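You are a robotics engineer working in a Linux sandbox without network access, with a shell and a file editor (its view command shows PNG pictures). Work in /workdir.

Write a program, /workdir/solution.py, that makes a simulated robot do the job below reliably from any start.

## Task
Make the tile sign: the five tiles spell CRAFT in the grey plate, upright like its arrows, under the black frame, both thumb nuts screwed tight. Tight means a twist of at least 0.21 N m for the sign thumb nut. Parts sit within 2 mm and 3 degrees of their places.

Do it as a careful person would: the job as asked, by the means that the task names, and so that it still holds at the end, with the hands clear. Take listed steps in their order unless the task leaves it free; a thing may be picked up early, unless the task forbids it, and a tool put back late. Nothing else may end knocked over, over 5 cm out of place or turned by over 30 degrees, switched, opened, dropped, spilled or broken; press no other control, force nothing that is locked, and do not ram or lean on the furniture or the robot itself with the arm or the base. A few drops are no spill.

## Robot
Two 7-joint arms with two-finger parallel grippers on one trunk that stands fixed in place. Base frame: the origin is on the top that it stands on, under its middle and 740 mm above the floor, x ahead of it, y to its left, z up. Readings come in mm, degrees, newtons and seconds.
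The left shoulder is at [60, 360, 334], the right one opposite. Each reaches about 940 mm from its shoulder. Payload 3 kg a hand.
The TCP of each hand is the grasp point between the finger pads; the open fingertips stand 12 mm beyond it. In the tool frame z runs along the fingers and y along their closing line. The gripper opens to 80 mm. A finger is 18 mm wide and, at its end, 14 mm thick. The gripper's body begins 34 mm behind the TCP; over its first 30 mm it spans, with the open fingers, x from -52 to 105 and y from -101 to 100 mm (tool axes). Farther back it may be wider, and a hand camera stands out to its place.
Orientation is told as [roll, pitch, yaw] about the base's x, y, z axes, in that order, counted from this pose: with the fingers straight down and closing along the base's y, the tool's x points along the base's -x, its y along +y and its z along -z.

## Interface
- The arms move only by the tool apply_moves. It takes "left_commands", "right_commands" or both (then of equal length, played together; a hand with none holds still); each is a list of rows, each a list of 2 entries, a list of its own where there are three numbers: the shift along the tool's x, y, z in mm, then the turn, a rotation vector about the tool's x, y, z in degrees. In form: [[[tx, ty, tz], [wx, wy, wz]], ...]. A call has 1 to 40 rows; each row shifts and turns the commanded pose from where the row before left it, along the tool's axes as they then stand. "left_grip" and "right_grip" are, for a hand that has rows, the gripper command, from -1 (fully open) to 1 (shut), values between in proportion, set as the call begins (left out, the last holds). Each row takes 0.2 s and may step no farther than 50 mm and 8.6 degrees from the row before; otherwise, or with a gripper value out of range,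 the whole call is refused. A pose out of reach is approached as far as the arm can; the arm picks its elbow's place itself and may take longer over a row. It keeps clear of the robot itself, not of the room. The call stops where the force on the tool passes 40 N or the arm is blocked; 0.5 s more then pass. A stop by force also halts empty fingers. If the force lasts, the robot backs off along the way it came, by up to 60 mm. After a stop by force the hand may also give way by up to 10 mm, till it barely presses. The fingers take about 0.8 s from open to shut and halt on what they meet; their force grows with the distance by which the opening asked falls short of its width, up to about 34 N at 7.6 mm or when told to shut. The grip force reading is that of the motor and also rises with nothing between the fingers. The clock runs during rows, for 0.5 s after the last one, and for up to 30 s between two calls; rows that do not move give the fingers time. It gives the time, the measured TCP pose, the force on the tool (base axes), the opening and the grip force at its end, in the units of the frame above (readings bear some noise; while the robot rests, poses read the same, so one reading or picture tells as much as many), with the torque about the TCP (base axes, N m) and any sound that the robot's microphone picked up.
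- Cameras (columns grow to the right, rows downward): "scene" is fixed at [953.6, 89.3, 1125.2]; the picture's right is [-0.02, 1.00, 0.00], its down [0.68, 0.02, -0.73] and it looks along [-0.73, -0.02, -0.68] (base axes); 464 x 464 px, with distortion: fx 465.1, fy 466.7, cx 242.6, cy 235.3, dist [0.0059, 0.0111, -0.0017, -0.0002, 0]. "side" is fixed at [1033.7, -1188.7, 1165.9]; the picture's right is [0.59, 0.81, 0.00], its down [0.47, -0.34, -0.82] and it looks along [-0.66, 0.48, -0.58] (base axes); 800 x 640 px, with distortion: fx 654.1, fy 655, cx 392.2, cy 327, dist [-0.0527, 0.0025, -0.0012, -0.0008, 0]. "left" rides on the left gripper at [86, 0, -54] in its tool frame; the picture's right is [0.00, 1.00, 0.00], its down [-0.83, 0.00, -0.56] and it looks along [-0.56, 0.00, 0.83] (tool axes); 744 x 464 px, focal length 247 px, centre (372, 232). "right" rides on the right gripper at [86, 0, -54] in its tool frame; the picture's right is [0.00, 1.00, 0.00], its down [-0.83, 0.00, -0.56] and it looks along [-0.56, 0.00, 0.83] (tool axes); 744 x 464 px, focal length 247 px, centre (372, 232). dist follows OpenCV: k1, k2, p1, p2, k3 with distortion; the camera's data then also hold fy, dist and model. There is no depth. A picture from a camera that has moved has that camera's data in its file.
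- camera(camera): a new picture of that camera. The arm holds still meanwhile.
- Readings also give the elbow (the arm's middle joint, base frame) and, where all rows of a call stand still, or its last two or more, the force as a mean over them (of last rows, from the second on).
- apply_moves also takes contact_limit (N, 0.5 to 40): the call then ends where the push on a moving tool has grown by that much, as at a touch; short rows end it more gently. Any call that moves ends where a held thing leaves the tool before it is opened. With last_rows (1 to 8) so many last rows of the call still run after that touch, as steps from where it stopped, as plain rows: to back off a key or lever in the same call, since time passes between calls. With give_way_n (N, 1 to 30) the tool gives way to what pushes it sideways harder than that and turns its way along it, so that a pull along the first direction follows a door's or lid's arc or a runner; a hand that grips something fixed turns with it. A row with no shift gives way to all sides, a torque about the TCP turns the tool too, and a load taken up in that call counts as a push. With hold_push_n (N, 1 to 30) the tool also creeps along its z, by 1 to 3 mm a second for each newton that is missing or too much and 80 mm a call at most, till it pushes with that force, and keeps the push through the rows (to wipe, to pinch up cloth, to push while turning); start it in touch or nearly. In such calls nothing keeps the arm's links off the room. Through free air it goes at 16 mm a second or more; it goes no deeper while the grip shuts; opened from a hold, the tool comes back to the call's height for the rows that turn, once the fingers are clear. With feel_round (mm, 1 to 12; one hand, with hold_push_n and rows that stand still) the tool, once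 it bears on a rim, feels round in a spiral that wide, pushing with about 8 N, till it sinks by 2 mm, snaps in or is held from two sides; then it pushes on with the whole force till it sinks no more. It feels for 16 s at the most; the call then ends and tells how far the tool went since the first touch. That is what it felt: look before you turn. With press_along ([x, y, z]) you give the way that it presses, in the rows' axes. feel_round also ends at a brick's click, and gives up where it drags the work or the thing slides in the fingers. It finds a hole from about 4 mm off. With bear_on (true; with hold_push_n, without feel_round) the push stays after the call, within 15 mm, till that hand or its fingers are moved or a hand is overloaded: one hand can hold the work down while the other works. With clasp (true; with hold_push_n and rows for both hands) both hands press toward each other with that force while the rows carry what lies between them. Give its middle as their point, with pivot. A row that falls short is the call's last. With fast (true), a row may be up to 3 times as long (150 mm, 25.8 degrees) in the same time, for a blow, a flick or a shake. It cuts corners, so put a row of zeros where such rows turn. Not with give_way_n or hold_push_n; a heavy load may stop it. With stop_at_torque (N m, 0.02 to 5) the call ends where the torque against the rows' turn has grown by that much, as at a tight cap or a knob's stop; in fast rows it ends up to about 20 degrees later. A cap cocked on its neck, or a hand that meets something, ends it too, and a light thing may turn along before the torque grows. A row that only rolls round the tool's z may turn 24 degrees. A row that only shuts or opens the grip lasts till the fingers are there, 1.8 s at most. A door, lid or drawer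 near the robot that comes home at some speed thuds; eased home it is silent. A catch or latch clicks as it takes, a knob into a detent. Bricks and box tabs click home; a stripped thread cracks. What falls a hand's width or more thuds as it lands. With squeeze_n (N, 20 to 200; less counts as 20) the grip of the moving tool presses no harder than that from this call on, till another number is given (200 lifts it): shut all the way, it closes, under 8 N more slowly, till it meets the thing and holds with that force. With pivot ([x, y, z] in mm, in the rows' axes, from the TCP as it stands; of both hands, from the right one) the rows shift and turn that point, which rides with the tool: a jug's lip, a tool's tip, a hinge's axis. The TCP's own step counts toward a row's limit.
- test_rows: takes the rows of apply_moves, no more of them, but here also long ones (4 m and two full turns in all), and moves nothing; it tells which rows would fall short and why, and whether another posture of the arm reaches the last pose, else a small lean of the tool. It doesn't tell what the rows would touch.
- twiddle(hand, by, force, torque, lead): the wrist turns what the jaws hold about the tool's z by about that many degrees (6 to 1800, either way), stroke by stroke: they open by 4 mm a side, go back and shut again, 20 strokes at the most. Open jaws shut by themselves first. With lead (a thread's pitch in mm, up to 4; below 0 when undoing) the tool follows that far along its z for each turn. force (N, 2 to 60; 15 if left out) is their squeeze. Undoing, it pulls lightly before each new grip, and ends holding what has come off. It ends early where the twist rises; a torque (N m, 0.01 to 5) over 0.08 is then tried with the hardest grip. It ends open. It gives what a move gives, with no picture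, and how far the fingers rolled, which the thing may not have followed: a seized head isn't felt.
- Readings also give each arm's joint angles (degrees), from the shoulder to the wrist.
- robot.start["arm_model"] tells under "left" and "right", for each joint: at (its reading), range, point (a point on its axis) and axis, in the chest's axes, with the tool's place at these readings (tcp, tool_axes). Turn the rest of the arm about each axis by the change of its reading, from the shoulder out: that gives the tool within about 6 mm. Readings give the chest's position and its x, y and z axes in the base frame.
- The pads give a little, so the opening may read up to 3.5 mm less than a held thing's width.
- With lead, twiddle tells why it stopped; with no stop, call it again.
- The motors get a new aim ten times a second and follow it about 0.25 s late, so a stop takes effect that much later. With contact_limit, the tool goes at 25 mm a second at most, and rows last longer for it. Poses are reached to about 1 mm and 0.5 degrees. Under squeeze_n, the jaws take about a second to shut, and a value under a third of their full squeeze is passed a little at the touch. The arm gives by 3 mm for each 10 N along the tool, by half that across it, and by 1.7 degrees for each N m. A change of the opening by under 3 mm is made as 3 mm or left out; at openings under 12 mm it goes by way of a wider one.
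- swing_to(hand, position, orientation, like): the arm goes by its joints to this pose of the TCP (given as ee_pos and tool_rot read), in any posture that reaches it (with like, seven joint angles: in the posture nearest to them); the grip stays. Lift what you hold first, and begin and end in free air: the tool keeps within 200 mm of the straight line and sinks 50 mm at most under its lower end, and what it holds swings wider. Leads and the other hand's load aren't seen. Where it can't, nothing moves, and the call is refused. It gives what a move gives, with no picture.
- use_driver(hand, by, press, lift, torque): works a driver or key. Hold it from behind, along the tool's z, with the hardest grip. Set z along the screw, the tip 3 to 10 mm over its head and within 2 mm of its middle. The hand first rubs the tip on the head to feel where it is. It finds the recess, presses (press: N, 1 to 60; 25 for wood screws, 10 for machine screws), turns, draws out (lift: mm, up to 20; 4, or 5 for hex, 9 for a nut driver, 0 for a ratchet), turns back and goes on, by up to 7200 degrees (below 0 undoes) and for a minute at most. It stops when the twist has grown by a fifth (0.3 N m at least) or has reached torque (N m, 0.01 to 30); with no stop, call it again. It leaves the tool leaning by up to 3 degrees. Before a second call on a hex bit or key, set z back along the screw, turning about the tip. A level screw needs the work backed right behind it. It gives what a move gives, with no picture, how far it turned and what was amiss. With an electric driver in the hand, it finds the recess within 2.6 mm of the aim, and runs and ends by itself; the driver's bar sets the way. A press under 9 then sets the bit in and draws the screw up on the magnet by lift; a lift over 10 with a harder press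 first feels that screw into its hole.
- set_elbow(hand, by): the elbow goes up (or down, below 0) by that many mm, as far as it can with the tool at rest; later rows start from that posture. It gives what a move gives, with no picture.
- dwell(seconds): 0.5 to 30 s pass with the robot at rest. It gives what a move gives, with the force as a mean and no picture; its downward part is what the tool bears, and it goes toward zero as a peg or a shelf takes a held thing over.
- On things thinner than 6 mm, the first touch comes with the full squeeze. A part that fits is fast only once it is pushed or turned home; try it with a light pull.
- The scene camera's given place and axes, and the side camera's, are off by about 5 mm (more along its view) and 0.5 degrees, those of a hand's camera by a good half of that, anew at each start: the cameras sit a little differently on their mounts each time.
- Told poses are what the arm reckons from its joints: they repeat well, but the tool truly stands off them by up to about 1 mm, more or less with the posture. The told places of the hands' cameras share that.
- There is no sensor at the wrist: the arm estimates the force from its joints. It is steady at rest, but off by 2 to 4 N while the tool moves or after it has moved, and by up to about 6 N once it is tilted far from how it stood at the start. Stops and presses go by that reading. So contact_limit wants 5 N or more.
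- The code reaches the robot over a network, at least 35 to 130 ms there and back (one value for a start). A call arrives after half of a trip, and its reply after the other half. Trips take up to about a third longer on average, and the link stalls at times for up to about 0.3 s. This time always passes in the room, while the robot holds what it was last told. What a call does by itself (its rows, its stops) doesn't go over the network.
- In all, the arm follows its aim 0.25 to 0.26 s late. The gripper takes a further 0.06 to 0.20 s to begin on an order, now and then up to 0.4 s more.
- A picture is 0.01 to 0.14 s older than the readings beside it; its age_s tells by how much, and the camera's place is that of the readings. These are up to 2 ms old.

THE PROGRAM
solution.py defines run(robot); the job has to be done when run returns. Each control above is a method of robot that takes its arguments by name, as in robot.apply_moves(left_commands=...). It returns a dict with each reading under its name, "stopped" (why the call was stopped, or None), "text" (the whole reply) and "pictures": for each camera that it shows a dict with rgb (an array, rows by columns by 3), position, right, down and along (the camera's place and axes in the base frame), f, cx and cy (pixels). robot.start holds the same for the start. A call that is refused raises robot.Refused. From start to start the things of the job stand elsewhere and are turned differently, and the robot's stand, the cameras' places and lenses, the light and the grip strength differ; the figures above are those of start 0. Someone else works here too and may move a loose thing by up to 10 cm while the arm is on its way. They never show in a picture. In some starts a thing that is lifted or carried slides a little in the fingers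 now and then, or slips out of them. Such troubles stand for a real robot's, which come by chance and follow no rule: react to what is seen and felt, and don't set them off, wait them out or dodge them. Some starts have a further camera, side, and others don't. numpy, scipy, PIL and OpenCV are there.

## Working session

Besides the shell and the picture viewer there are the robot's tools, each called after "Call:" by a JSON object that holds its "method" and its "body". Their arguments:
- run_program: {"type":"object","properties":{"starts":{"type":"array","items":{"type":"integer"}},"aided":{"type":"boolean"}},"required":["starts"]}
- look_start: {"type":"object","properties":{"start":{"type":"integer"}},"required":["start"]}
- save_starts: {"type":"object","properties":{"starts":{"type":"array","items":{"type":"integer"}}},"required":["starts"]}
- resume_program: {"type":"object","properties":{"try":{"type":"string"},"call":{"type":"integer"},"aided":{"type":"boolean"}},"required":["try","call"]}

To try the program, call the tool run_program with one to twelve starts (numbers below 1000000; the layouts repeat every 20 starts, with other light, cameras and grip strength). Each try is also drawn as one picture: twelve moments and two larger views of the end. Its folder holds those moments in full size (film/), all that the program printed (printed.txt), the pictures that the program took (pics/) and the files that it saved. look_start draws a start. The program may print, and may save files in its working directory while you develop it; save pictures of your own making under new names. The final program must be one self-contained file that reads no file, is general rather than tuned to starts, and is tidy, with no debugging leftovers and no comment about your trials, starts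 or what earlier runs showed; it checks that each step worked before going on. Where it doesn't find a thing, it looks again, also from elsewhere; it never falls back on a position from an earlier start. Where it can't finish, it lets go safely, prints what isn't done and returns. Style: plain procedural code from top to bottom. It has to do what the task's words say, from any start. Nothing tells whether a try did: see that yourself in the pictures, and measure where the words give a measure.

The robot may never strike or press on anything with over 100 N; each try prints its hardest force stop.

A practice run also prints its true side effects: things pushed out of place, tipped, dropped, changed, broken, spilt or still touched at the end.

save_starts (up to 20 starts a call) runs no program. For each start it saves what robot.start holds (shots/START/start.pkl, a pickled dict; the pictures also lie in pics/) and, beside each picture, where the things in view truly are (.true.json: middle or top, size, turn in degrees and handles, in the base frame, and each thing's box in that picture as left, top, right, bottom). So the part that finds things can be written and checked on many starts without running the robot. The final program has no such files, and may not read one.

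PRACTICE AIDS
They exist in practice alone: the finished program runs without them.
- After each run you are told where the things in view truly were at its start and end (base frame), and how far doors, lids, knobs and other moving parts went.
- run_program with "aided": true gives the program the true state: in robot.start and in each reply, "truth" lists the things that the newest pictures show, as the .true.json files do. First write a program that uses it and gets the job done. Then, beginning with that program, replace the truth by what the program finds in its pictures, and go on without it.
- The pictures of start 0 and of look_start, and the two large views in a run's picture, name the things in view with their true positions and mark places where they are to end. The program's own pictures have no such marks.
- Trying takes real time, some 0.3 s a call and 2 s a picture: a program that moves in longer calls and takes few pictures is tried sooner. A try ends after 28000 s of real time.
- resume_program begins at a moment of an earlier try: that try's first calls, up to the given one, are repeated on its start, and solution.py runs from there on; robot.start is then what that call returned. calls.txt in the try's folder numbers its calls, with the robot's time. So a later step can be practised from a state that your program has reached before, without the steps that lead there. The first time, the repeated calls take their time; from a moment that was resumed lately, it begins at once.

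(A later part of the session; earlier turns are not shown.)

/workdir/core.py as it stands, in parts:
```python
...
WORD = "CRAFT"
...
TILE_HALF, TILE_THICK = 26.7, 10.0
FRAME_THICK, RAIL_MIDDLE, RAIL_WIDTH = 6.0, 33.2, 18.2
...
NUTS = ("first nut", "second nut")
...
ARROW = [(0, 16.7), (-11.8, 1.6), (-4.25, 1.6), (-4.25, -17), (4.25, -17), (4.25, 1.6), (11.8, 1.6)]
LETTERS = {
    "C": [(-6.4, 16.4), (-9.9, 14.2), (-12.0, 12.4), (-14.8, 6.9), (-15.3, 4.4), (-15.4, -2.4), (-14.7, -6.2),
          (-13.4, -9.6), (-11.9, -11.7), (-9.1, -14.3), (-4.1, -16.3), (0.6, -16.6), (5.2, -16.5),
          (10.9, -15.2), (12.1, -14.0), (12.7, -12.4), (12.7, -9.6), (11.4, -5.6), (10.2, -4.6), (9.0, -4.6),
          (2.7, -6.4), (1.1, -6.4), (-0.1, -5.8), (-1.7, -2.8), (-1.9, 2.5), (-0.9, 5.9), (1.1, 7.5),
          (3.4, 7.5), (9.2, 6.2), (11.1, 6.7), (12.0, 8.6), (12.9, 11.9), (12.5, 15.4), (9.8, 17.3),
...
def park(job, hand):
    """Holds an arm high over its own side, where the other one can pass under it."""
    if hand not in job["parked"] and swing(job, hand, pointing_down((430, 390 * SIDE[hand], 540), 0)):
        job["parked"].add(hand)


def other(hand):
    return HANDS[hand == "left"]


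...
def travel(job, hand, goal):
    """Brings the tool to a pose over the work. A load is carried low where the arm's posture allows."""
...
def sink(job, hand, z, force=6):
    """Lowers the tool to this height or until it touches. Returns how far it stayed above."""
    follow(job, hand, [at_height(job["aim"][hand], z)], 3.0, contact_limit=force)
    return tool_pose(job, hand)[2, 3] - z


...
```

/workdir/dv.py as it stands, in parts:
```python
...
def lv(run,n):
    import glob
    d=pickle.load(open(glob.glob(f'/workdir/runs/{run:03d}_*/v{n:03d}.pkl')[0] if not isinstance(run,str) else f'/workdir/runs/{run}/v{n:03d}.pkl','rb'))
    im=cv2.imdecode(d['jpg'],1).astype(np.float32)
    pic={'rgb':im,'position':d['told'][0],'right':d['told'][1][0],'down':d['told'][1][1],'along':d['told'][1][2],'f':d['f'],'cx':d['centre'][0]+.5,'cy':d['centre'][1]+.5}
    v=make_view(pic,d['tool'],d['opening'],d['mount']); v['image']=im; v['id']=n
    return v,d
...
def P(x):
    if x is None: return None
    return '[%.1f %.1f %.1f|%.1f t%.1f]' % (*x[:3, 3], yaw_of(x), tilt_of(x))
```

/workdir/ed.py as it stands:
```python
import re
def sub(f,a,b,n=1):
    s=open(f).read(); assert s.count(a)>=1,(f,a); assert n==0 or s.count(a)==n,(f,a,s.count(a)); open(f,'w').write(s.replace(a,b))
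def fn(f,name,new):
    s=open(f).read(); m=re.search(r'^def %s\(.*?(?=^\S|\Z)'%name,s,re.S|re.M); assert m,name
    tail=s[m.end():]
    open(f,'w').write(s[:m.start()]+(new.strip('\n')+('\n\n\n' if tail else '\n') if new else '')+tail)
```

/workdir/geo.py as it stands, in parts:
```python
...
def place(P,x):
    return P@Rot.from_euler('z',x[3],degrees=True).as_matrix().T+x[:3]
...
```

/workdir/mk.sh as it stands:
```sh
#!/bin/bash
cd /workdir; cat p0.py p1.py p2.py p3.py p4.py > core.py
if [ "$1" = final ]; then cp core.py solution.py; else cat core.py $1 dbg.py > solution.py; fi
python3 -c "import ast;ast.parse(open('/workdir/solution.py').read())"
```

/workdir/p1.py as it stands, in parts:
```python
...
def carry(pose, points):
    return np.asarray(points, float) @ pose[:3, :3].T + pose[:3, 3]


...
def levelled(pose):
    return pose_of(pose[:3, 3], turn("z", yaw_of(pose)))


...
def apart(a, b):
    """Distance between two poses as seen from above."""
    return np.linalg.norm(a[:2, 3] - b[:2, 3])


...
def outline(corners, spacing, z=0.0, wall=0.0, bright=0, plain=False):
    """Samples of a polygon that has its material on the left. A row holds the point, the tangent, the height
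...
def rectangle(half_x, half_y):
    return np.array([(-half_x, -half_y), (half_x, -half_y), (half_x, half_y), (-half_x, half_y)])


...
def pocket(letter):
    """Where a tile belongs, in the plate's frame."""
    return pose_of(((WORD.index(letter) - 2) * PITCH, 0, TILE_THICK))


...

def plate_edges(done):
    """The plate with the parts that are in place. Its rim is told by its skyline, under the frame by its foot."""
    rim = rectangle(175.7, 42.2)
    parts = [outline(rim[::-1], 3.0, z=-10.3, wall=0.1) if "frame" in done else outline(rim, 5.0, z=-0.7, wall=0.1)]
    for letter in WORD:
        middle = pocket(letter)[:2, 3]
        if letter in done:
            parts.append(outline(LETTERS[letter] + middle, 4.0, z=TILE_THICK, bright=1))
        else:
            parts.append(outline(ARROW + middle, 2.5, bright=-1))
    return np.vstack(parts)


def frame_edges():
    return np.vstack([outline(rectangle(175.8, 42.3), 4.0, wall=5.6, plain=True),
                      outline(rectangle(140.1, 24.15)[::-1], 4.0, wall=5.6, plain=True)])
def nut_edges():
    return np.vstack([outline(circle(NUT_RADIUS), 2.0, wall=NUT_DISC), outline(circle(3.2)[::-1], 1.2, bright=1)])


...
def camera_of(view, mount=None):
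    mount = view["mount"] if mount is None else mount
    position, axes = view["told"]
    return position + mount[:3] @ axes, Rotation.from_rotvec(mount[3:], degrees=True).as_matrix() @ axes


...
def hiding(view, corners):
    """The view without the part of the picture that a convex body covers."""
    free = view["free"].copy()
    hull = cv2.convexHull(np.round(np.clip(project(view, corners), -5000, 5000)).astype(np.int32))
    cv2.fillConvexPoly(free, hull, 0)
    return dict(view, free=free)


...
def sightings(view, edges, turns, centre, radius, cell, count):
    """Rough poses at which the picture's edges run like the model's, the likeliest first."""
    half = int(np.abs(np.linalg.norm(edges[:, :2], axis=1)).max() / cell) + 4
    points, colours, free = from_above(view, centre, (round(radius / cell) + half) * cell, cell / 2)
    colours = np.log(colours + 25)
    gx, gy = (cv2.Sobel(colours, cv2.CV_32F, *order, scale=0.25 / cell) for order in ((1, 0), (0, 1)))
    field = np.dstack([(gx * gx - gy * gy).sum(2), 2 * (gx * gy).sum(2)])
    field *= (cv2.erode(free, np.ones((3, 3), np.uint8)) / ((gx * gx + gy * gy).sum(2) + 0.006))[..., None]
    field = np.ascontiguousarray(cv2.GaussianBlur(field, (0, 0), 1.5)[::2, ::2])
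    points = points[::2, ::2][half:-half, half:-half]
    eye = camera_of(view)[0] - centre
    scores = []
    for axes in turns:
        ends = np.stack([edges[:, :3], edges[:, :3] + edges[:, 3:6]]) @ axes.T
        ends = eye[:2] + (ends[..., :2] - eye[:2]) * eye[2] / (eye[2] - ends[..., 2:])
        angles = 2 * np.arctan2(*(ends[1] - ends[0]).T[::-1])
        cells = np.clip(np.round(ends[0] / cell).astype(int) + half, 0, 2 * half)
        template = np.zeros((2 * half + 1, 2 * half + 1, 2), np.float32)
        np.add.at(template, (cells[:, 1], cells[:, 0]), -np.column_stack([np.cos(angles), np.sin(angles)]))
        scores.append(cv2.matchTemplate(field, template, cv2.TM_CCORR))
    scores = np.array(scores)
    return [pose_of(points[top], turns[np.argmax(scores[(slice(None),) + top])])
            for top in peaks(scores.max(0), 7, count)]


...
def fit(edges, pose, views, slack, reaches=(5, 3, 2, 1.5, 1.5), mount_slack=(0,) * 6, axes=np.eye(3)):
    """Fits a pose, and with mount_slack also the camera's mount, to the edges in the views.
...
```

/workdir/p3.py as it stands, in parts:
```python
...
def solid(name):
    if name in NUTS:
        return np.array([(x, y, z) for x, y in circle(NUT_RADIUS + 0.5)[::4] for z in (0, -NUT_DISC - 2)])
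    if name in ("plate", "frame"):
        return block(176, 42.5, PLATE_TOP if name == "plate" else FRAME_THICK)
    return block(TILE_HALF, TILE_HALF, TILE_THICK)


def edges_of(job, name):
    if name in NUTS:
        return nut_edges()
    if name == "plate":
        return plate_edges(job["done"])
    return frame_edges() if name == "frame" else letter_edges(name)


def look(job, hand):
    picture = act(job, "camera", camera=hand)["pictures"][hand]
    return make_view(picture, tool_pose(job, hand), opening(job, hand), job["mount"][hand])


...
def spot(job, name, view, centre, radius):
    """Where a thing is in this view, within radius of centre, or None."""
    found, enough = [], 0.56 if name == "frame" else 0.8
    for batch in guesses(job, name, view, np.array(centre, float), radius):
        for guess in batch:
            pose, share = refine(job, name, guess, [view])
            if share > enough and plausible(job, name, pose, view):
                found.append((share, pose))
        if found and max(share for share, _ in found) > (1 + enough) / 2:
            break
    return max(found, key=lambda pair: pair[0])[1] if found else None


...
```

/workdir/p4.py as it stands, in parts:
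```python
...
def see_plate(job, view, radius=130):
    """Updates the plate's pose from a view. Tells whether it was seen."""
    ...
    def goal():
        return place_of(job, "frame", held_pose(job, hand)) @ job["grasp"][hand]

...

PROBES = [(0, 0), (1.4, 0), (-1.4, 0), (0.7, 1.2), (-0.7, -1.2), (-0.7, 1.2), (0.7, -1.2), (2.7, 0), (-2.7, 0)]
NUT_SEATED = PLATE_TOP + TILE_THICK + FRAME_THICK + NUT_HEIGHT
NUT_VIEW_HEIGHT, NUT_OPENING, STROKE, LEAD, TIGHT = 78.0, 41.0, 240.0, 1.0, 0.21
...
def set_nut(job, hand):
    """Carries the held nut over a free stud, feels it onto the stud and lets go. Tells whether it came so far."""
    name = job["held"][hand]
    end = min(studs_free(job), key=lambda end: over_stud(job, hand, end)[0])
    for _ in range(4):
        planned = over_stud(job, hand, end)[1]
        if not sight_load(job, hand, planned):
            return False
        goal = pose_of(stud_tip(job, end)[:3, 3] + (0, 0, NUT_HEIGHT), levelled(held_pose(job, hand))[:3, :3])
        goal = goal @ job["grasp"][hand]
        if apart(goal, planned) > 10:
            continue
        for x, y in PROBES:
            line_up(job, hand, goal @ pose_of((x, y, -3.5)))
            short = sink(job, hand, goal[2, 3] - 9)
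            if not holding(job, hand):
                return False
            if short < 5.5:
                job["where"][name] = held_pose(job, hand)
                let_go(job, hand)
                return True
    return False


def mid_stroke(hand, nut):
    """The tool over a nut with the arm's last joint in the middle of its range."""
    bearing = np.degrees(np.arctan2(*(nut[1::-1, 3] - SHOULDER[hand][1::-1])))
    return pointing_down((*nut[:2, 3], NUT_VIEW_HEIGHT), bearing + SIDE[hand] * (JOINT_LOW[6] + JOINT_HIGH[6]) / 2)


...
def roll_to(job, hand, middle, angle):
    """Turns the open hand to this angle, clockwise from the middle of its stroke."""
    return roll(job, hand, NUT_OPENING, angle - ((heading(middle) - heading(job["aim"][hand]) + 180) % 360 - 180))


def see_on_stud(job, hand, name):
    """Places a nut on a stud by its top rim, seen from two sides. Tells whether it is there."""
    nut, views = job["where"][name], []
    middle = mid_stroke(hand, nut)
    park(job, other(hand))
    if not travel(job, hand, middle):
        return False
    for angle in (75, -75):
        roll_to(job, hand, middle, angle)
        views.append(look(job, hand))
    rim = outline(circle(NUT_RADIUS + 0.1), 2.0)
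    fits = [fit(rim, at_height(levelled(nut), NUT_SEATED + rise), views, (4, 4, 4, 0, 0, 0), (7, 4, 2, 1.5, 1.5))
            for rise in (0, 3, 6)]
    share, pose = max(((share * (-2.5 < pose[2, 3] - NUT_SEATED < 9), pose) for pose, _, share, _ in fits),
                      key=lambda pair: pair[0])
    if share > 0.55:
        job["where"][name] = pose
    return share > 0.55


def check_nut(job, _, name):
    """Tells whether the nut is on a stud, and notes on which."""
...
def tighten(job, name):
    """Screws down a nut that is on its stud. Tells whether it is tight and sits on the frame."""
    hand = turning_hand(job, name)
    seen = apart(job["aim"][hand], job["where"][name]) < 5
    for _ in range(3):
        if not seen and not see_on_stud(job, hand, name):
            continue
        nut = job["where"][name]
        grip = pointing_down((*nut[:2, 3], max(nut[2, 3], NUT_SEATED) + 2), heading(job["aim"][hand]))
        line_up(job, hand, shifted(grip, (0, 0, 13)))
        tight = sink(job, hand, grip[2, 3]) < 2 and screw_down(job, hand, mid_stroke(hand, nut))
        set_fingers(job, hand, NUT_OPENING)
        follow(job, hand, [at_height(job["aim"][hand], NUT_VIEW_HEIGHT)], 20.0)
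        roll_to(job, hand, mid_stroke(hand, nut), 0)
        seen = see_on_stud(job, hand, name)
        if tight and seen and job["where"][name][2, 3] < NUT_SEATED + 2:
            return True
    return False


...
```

```bash
cd /workdir && cat > e1.py <<'E'
from ed import *
fn('p1.py','plate_edges','''
def plate_edges(done):
    """The plate with the parts that are in place. Its own rim is told by its skyline."""
    if "frame" in done:
        parts = [frame_edges(TILE_THICK + FRAME_THICK)]
    else:
        parts = [outline(rectangle(175.7, 42.2), 5.0, z=-0.7, wall=0.1)]
    for letter in WORD:
        middle = pocket(letter)[:2, 3]
        if letter in done:
            parts.append(outline(LETTERS[letter] + middle, 4.0, z=TILE_THICK, bright=1))
        else:
            parts.append(outline(ARROW + middle, 2.5, bright=-1))
    return np.vstack(parts)
''')
fn('p1.py','frame_edges','''
def frame_edges(z=0.0):
    return np.vstack([outline(rectangle(175.8, 42.3), 4.0, z, wall=5.6, plain=True),
                      outline(rectangle(140.1, 24.15)[::-1], 4.0, z, wall=5.6, plain=True)])
''')
sub('p3.py','''    found, enough = [], 0.56 if name == "frame" else 0.8
''','''    found, enough = [], 0.56 if name == "frame" or name == "plate" and "frame" in job["done"] else 0.8
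''')
sub('p4.py','''PROBES = [(0, 0), (1.4, 0), (-1.4, 0), (0.7, 1.2), (-0.7, -1.2), (-0.7, 1.2), (0.7, -1.2), (2.7, 0), (-2.7, 0)]
''','''PROBES = [(0, 0), (1.2, 0), (-1.2, 0), (0.6, 1), (-0.6, -1), (-0.6, 1), (0.6, -1), (1.8, 1), (-1.8, -1), (-1.8, 1),
          (1.8, -1), (0, 2), (0, -2)]
''')
sub('p4.py','short = sink(job, hand, goal[2, 3] - 9)','short = sink(job, hand, goal[2, 3] - 9, 9)')
fn('p4.py','see_on_stud','''
def see_on_stud(job, hand, name):
    """Places a nut on a stud by looking at it from two sides. Tells whether it is there."""
    nut, views = levelled(job["where"][name]), []
    middle = mid_stroke(hand, nut)
    park(job, other(hand))
    if not above_nut(job, hand, name) and not travel(job, hand, middle):
        return False
    for angle in (75, -75):
        roll_to(job, hand, middle, angle)
        views.append(look(job, hand))
    starts = [guess for rise in (0, 3, 6) for view in views
              for guess in sightings(view, nut_edges(), [np.eye(3)], (*nut[:2, 3], NUT_SEATED + rise), 20, 0.7, 1)]
    fits = [fit(nut_edges(), start, views, (4, 4, 4, 0, 0, 0), (7, 4, 2, 1.5, 1.5)) for start in [nut] + starts]
    share, pose = max(((share * (-2.5 < pose[2, 3] - NUT_SEATED < 9), pose) for pose, _, share, _ in fits),
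                      key=lambda pair: pair[0])
    if share > 0.45:
        job["where"][name] = pose
        any(see_plate(job, hiding(view, carry(pose, solid(name)))) for view in views)
    return share > 0.45
''')
sub('p4.py','''def see_on_stud(''','''def above_nut(job, hand, name):
    return apart(job["aim"][hand], job["where"][name]) < 12 and abs(job["aim"][hand][2, 3] - NUT_VIEW_HEIGHT) < 5


def see_on_stud(''')
sub('p4.py','''    seen = apart(job["aim"][hand], job["where"][name]) < 5
''','''    seen = above_nut(job, hand, name)
''')
sub('p4.py','''        roll_to(job, hand, mid_stroke(hand, nut), 0)
        seen''','''        seen''')
sub('p1.py','''    eye = camera_of(view)[0] - centre
''','''    eye = camera_of(view)[0] - np.asarray(centre)
''')
E
python3 e1.py && ./mk.sh && cat > t43.py <<'E'
from dv import *
pairs=[(26,268,270),(26,306,308),(26,314,316),(26,322,324),(26,344,346),(20,56,62),(20,114,120),(20,153,156),(20,160,163),(20,178,181),(20,185,188)]
import time
for r,a,b in pairs:
    (v1,d),(v2,_)=lv(r,a),lv(r,b); job=d['job']; views=[v1,v2]
    nut=[d['job']['where'][n] for n in NUTS if n in d['job']['where']]; nut=levelled(min(nut,key=lambda p:apart(p,v1['tool'])))
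    tr=[(x['centre'],x['yaw']) for x in d['truth'] if 'nut' in x['name'] and x['centre'][2]>28 or 'plate' in x['name']]
    print(r,a,tr)
    t=time.time()
    starts = [guess for rise in (0, 3, 6) for view in views
              for guess in sightings(view, nut_edges(), [np.eye(3)], (*nut[:2, 3], NUT_SEATED + rise), 20, 0.7, 1)]
    fits = [fit(nut_edges(), start, views, (4, 4, 4, 0, 0, 0), (7, 4, 2, 1.5, 1.5)) for start in [nut] + starts]
    fits.sort(key=lambda o:-o[2])
    print('  ',*['%s %.2f'%(P(o[0]),o[2]) for o in fits[::2]],'%.1fs'%(time.time()-t))
    job['done']=list(WORD)+['frame']
    for v in views:
        j=dict(job,where=dict(job['where'])); t=time.time()
        print('    plate',see_plate(j,hiding(v,carry(fits[0][0],solid(NUTS[0])))),P(j['where']['plate']),'%.1fs'%(time.time()-t))
E
python3 t43.py
```

```text
26 268 [([388.0, -65.0, 19.0], 92.0), ([383.0, 94.0, 40.0], -85.0)]
   [383.8 94.7 47.6|0.0 t0.0] 0.79 [383.8 94.7 47.6|31.2 t0.0] 0.77 [383.8 94.7 47.6|0.0 t0.0] 0.74 [378.1 94.9 41.8|0.0 t0.0] 0.14 0.1s
    plate True [387.2 -65.2 10.8|91.5 t0.0] 0.0s
    plate True [387.7 -65.2 10.8|91.4 t0.0] 0.0s
26 306 [([385.0, -69.0, 19.0], 91.0), ([384.0, 91.0, 34.0], 134.0)]
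   [384.0 90.6 41.1|0.0 t0.0] 0.68 [388.4 90.6 45.1|0.0 t0.0] 0.37 [380.1 89.5 44.9|0.0 t0.0] 0.30 [383.9 90.7 49.3|31.2 t0.0] 0.24 0.1s
    plate True [384.5 -69.1 10.8|90.7 t0.0] 0.5s
    plate True [384.7 -69.1 10.9|90.3 t0.0] 0.5s
26 314 [([385.0, -69.0, 19.0], 91.0), ([384.0, 91.0, 34.0], 134.0)]
   [384.0 90.6 41.2|0.0 t0.0] 0.63 [388.5 90.5 45.3|0.0 t0.0] 0.39 [380.2 89.4 44.7|0.0 t0.0] 0.34 [383.8 91.2 49.2|31.2 t0.0] 0.15 0.1s
    plate True [384.5 -69.1 10.8|90.7 t0.0] 0.5s
    plate True [384.7 -69.2 11.0|90.2 t0.0] 0.6s
26 322 [([385.0, -69.0, 19.0], 91.0), ([384.0, 91.0, 34.0], 134.0)]
   [384.0 90.5 41.3|0.0 t0.0] 0.71 [380.6 89.3 44.9|0.0 t0.0] 0.34 [388.6 90.6 45.4|0.0 t0.0] 0.34 [384.2 91.4 49.5|31.2 t0.0] 0.15 0.1s
    plate True [384.7 -69.4 10.9|90.6 t0.0] 0.6s
    plate True [384.6 -69.1 10.9|90.3 t0.0] 0.6s
26 344 [([375.0, -73.0, 19.0], 86.0), ([384.0, 87.0, 34.0], 126.0)]
   [384.6 87.3 41.4|31.2 t0.0] 0.66 [384.6 87.3 41.4|0.0 t0.0] 0.63 [389.0 87.2 45.3|0.0 t0.0] 0.35 [380.9 86.2 45.0|0.0 t0.0] 0.25 0.1s
    plate True [373.9 -72.2 10.7|86.6 t0.0] 0.6s
    plate True [373.6 -72.1 11.0|86.1 t0.0] 0.5s
20 56 [([259.0, -76.0, 19.0], -93.0), ([268.0, 84.0, 40.0], 74.0)]
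   [268.2 83.8 47.5|0.0 t0.0] 0.90 [268.2 83.8 47.5|0.0 t0.0] 0.90 [268.2 83.7 47.5|0.0 t0.0] 0.90 [268.2 83.7 47.5|27.0 t0.0] 0.87 0.1s
    plate True [259.5 -76.0 11.0|-93.2 t0.0] 0.0s
    plate True [259.4 -76.2 11.0|-93.2 t0.0] 0.0s
20 114 [([259.0, -76.0, 19.0], -94.0), ([269.0, 83.0, 34.0], -53.0), ([249.0, -236.0, 40.0], 10.0)]
   [251.2 -236.3 47.4|0.0 t0.0] 0.71 [251.2 -236.3 47.4|0.0 t0.0] 0.71 [251.3 -236.3 47.5|0.0 t0.0] 0.71 [251.0 -236.3 47.3|-33.2 t0.0] 0.68 0.1s
    plate True [260.2 -77.0 11.0|-93.6 t0.0] 0.0s
    plate True [260.0 -76.3 11.3|-93.5 t0.0] 0.0s
20 153 [([260.0, -75.0, 19.0], -93.0), ([269.0, 84.0, 34.0], -52.0), ([250.0, -235.0, 34.0], -7.0)]
   [251.7 -235.1 41.6|0.0 t0.0] 0.80 [251.8 -235.1 41.6|0.0 t0.0] 0.78 [251.8 -235.1 41.6|0.0 t0.0] 0.76 [252.4 -232.6 48.2|-0.0 t0.0] 0.45 0.1s
    plate True [260.3 -75.4 10.6|-93.4 t0.0] 0.0s
    plate True [260.4 -75.7 10.9|-93.3 t0.0] 0.0s
20 160 [([260.0, -75.0, 19.0], -93.0), ([269.0, 84.0, 34.0], -52.0), ([250.0, -235.0, 34.0], -7.0)]
   [251.8 -235.3 41.4|0.2 t0.0] 0.80 [251.7 -235.3 41.3|0.0 t0.0] 0.80 [251.8 -235.2 41.4|0.0 t0.0] 0.80 [251.8 -235.3 41.4|0.0 t0.0] 0.78 0.1s
    plate True [260.6 -75.6 10.6|-93.4 t0.0] 0.0s
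    plate True [260.5 -75.7 10.9|-93.5 t0.0] 0.0s
20 178 [([260.0, -74.0, 19.0], -94.0), ([270.0, 86.0, 34.0], -52.0), ([250.0, -233.0, 34.0], -7.0)]
   [251.6 -234.0 41.2|0.0 t0.0] 0.76 [251.6 -233.9 41.2|0.0 t0.0] 0.76 [251.6 -233.9 41.3|0.0 t0.0] 0.76 [251.6 -233.7 41.6|-0.2 t0.0] 0.75 0.1s
    plate True [260.4 -73.6 10.7|-93.4 t0.0] 0.5s
    plate True [260.1 -74.3 10.9|-93.3 t0.0] 0.5s
20 185 [([260.0, -74.0, 19.0], -94.0), ([270.0, 86.0, 34.0], -52.0), ([250.0, -233.0, 34.0], -7.0)]
   [251.6 -233.6 41.4|0.0 t0.0] 0.78 [251.6 -233.6 41.5|0.0 t0.0] 0.78 [251.6 -233.7 41.4|0.0 t0.0] 0.76 [251.7 -233.6 41.5|0.0 t0.0] 0.76 0.1s
    plate True [260.5 -73.6 10.6|-93.4 t0.0] 0.5s
    plate True [260.7 -74.2 10.9|-93.5 t0.0] 0.5s
```

```bash
cd /workdir && sed -i 's/share > 0.45/share > 0.5/' p4.py && ./mk.sh
```

```text
(no output)
```

Call:
{"method": "run_program", "body": {"starts": [0,9,18,4], "aided": true}}

```text
start 0: the program ran to its end; ended at 723 s after 496 calls; force stops 0; side effects: none; picture: runs/028_start0/film.png
truly, at the start (base frame, mm): sign plate middle [345.0, 45.0, 19.0], turned 90.0 degrees; purple letter tile middle [207.0, -268.0, 20.0], turned 105.0 degrees; green letter tile middle [229.0, -355.0, 20.0], turned -165.0 degrees; yellow letter tile middle [294.0, -245.0, 20.0], turned 105.0 degrees; red letter tile middle [229.0, 299.0, 20.0], turned -6.0 degrees; blue letter tile middle [238.0, 388.0, 20.0], turned 84.0 degrees; sign frame middle [196.0, 17.0, 23.0], turned 97.0 degrees; sign thumb nut middle [351.0, -348.0, 16.0], turned 149.0 degrees; sign thumb nut middle [312.0, 401.0, 16.0], turned 23.0 degrees; right tile board middle [278.0, 339.0, 8.0], turned 84.0 degrees
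truly, at the end (base frame, mm): sign plate middle [344.0, 47.0, 19.0], turned 89.0 degrees; purple letter tile middle [344.0, 162.0, 16.0], turned 89.0 degrees; green letter tile middle [343.0, 47.0, 16.0], turned 89.0 degrees; yellow letter tile middle [343.0, -11.0, 16.0], turned 89.0 degrees; red letter tile middle [343.0, -69.0, 16.0], turned 89.0 degrees; blue letter tile middle [344.0, 105.0, 16.0], turned 89.0 degrees; sign frame middle [344.0, 46.0, 24.0], turned 89.0 degrees; sign thumb nut middle [345.0, 207.0, 34.0], turned -126.0 degrees; sign thumb nut middle [342.0, -113.0, 34.0], turned 1.0 degrees; first print browser page middle [237.0, 742.0, 553.0], turned to -44.0 degrees (shut -55.0, open 55.0)
truly, parts that move: first print browser page turns from -55 (shut) to 55 (open) degrees: -44 at the start, -44 to -44 on the way, -44 at the end
                                                                                                                                                                           
                                                                                                                                                                                                        
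                                                                                                                                                                                                        
                                                                                                                                                                                                        
                                                                                                                                                                                                        
                                                                                                                                                                                                        
                                                                                                                                                                                                        
                                                                                                                                                                                                        
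                                                                                                                                                                                                        
                                                                                                                                                                                                        
                                                                                                                                                                                                        
                                                                                                                                                                                                        
END ['C', 'R', 'A', 'F', 'T', 'frame', 'first nut', 'second nut'] {'first nut': -1, 'second nut': 1} 496 calls 805 s

start 9: the program ran to its end; ended at 684 s after 618 calls; force stops 0; side effects: none; picture: runs/028_start9/film.png
truly, at the start (base frame, mm): sign plate middle [399.0, 38.0, 19.0], turned 87.0 degrees; purple letter tile middle [271.0, -271.0, 20.0], turned 116.0 degrees; green letter tile middle [310.0, -352.0, 20.0], turned -154.0 degrees; yellow letter tile middle [352.0, -231.0, 20.0], turned 116.0 degrees; red letter tile middle [288.0, 308.0, 20.0], turned -10.0 degrees; blue letter tile middle [303.0, 397.0, 20.0], turned 80.0 degrees; sign frame middle [274.0, 44.0, 23.0], turned 89.0 degrees; sign thumb nut middle [369.0, -381.0, 12.0], turned -143.0 degrees; sign thumb nut middle [351.0, 325.0, 16.0], turned 61.0 degrees; right tile board middle [339.0, 345.0, 8.0], turned 80.0 degrees
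truly, at the end (base frame, mm): sign plate middle [399.0, 38.0, 19.0], turned 87.0 degrees; purple letter tile middle [405.0, 154.0, 16.0], turned 87.0 degrees; green letter tile middle [399.0, 38.0, 16.0], turned 87.0 degrees; yellow letter tile middle [397.0, -20.0, 16.0], turned 87.0 degrees; red letter tile middle [393.0, -78.0, 16.0], turned 87.0 degrees; blue letter tile middle [402.0, 96.0, 16.0], turned 87.0 degrees; sign frame middle [287.0, 43.0, 23.0], turned 88.0 degrees; sign thumb nut middle [369.0, -381.0, 12.0], turned -143.0 degrees; sign thumb nut middle [351.0, 325.0, 16.0], turned 61.0 degrees; first print browser page middle [287.0, 742.0, 553.0], turned to -44.0 degrees (shut -55.0, open 55.0); second print browser page middle [304.0, 807.0, 553.0], turned to -36.0 degrees (shut -55.0, open 55.0)
truly, parts that move: first print browser page turns from -55 (shut) to 55 (open) degrees: -44 at the start, -44 to -44 on the way, -44 at the end; second print browser page turns from -55 (shut) to 55 (open) degrees: -36 at the start, -36 to -36 on the way, -36 at the end
                                      
                                                                                                                                                                                                        
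                                                                                                                                                                                                        
                                                                                                                                                                                                        
                                                                                                                                                                                                        
                                                                                                                                                                                                        
                                                                                                                                                                                                        
                                                                                                                                                                                                        
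                                                                                                                                                                                                        
                                                                                                                                                                                                        
                                                                                                                                                                                                        
                                                                                                                                                                                                        
                                                                                                                                                                                                        
END ['C', 'R', 'A', 'F', 'T'] {} 618 calls 706 s

start 18: the program ran to its end; ended at 873 s after 618 calls; force stops 0; side effects: none; picture: runs/028_start18/film.png
truly, at the start (base frame, mm): sign plate middle [264.0, -57.0, 19.0], turned -89.0 degrees; purple letter tile middle [367.0, 206.0, 20.0], turned -80.0 degrees; green letter tile middle [353.0, 294.0, 20.0], turned 10.0 degrees; yellow letter tile middle [279.0, 191.0, 20.0], turned -80.0 degrees; red letter tile middle [368.0, -369.0, 20.0], turned 160.0 degrees; blue letter tile middle [337.0, -454.0, 20.0], turned -110.0 degrees; sign frame middle [415.0, -73.0, 23.0], turned -100.0 degrees; sign thumb nut middle [235.0, 326.0, 13.0], turned 45.0 degrees; sign thumb nut middle [252.0, -332.0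, 16.0], turned 128.0 degrees; frame rest board middle [415.0, -73.0, 10.0], turned -100.0 degrees; right tile board middle [311.0, -396.0, 8.0], turned -110.0 degrees; first print browser page middle [363.0, -792.0, 553.0], turned to -44.0 degrees (shut -55.0, open 55.0); left tile board middle [316.0, 243.0, 8.0], turned -80.0 degrees
truly, at the end (base frame, mm): sign plate middle [264.0, -57.0, 19.0], turned -89.0 degrees; purple letter tile middle [266.0, -173.0, 16.0], turned -89.0 degrees; green letter tile middle [264.0, -56.0, 16.0], turned -89.0 degrees; yellow letter tile middle [263.0, 1.0, 16.0], turned -89.0 degrees; red letter tile middle [262.0, 59.0, 16.0], turned -89.0 degrees; blue letter tile middle [265.0, -115.0, 16.0], turned -89.0 degrees; sign frame middle [423.0, -72.0, 23.0], turned -100.0 degrees; sign thumb nut middle [235.0, 326.0, 13.0], turned 44.0 degrees; sign thumb nut middle [252.0, -332.0, 16.0], turned 128.0 degrees; first print browser page middle [363.0, -792.0, 553.0], turned to -44.0 degrees (shut -55.0, open 55.0)
truly, parts that move: first print browser page turns from -55 (shut) to 55 (open) degrees: -44 at the start, -44 to -44 on the way, -44 at the end
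                                      
                                                                                                                                                                                                        
                                                                                                                                                                                                        
                                                                                                                                                                                                        
                                                                                                                                                                                                        
                                                                                                                                                                                                        
                                                                                                                                                                                                        
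                                                                                                                                                                                                        
                                                                                                                                                                                                        
                                                                                                                                                                                                        
                                                                                                                                                                                                        
                                                                                                                                                                                                        
                                                                                                                                                                                                        
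END ['C', 'R', 'A', 'F', 'T'] {} 618 calls 895 s

start 4: the program ran to its end; ended at 521 s after 344 calls; force stops 0; side effects: none; picture: runs/028_start4/film.png
truly, at the start (base frame, mm): sign plate middle [252.0, 25.0, 19.0], turned -85.0 degrees; purple letter tile middle [381.0, 275.0, 20.0], turned -88.0 degrees; green letter tile middle [377.0, 365.0, 20.0], turned 2.0 degrees; yellow letter tile middle [291.0, 271.0, 20.0], turned -88.0 degrees; red letter tile middle [341.0, -274.0, 20.0], turned 179.0 degrees; blue letter tile middle [340.0, -364.0, 20.0], turned -91.0 degrees; sign frame middle [388.0, 18.0, 23.0], turned -86.0 degrees; sign thumb nut middle [390.0, 464.0, 8.0], turned 172.0 degrees; sign thumb nut middle [276.0, -261.0, 16.0], turned 122.0 degrees; frame rest board middle [388.0, 18.0, 10.0], turned -86.0 degrees; right tile board middle [295.0, -319.0, 8.0], turned -91.0 degrees; left tile board middle [334.0, 318.0, 8.0], turned -88.0 degrees
truly, at the end (base frame, mm): sign plate middle [254.0, 23.0, 19.0], turned -85.0 degrees; purple letter tile middle [265.0, -93.0, 16.0], turned -85.0 degrees; green letter tile middle [254.0, 23.0, 16.0], turned -85.0 degrees; yellow letter tile middle [248.0, 81.0, 16.0], turned -85.0 degrees; red letter tile middle [244.0, 139.0, 16.0], turned -85.0 degrees; blue letter tile middle [260.0, -35.0, 16.0], turned -85.0 degrees; sign frame middle [254.0, 23.0, 24.0], turned -85.0 degrees; sign thumb nut middle [268.0, -136.0, 34.0], turned -87.0 degrees; sign thumb nut middle [240.0, 183.0, 34.0], turned -22.0 degrees; first print browser page middle [363.0, -692.0, 553.0], turned to -44.0 degrees (shut -55.0, open 55.0); second print browser page middle [346.0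, -757.0, 553.0], turned to -36.0 degrees (shut -55.0, open 55.0)
truly, parts that move: first print browser page turns from -55 (shut) to 55 (open) degrees: -44 at the start, -44 to -44 on the way, -44 at the end; second print browser page turns from -55 (shut) to 55 (open) degrees: -36 at the start, -36 to -36 on the way, -36 at the end
                                                                                                                                                                           
                                                                                                                                                                                                        
                                                                                                                                                                                                        
                                                                                                                                                                                                        
                                                                                                                                                                                                        
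                                                                                                                                                                                                        
                                                                                                                                                                                                        
                                                                                                                                                                                                        
                                                                                                                                                                                                        
                                                                                                                                                                                                        
                                                                                                                                                                                                        
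                                                                                                                                                                                                        
END ['C', 'R', 'A', 'F', 'T', 'frame', 'first nut', 'second nut'] {'first nut': 1, 'second nut': -1} 344 calls 688 s
```

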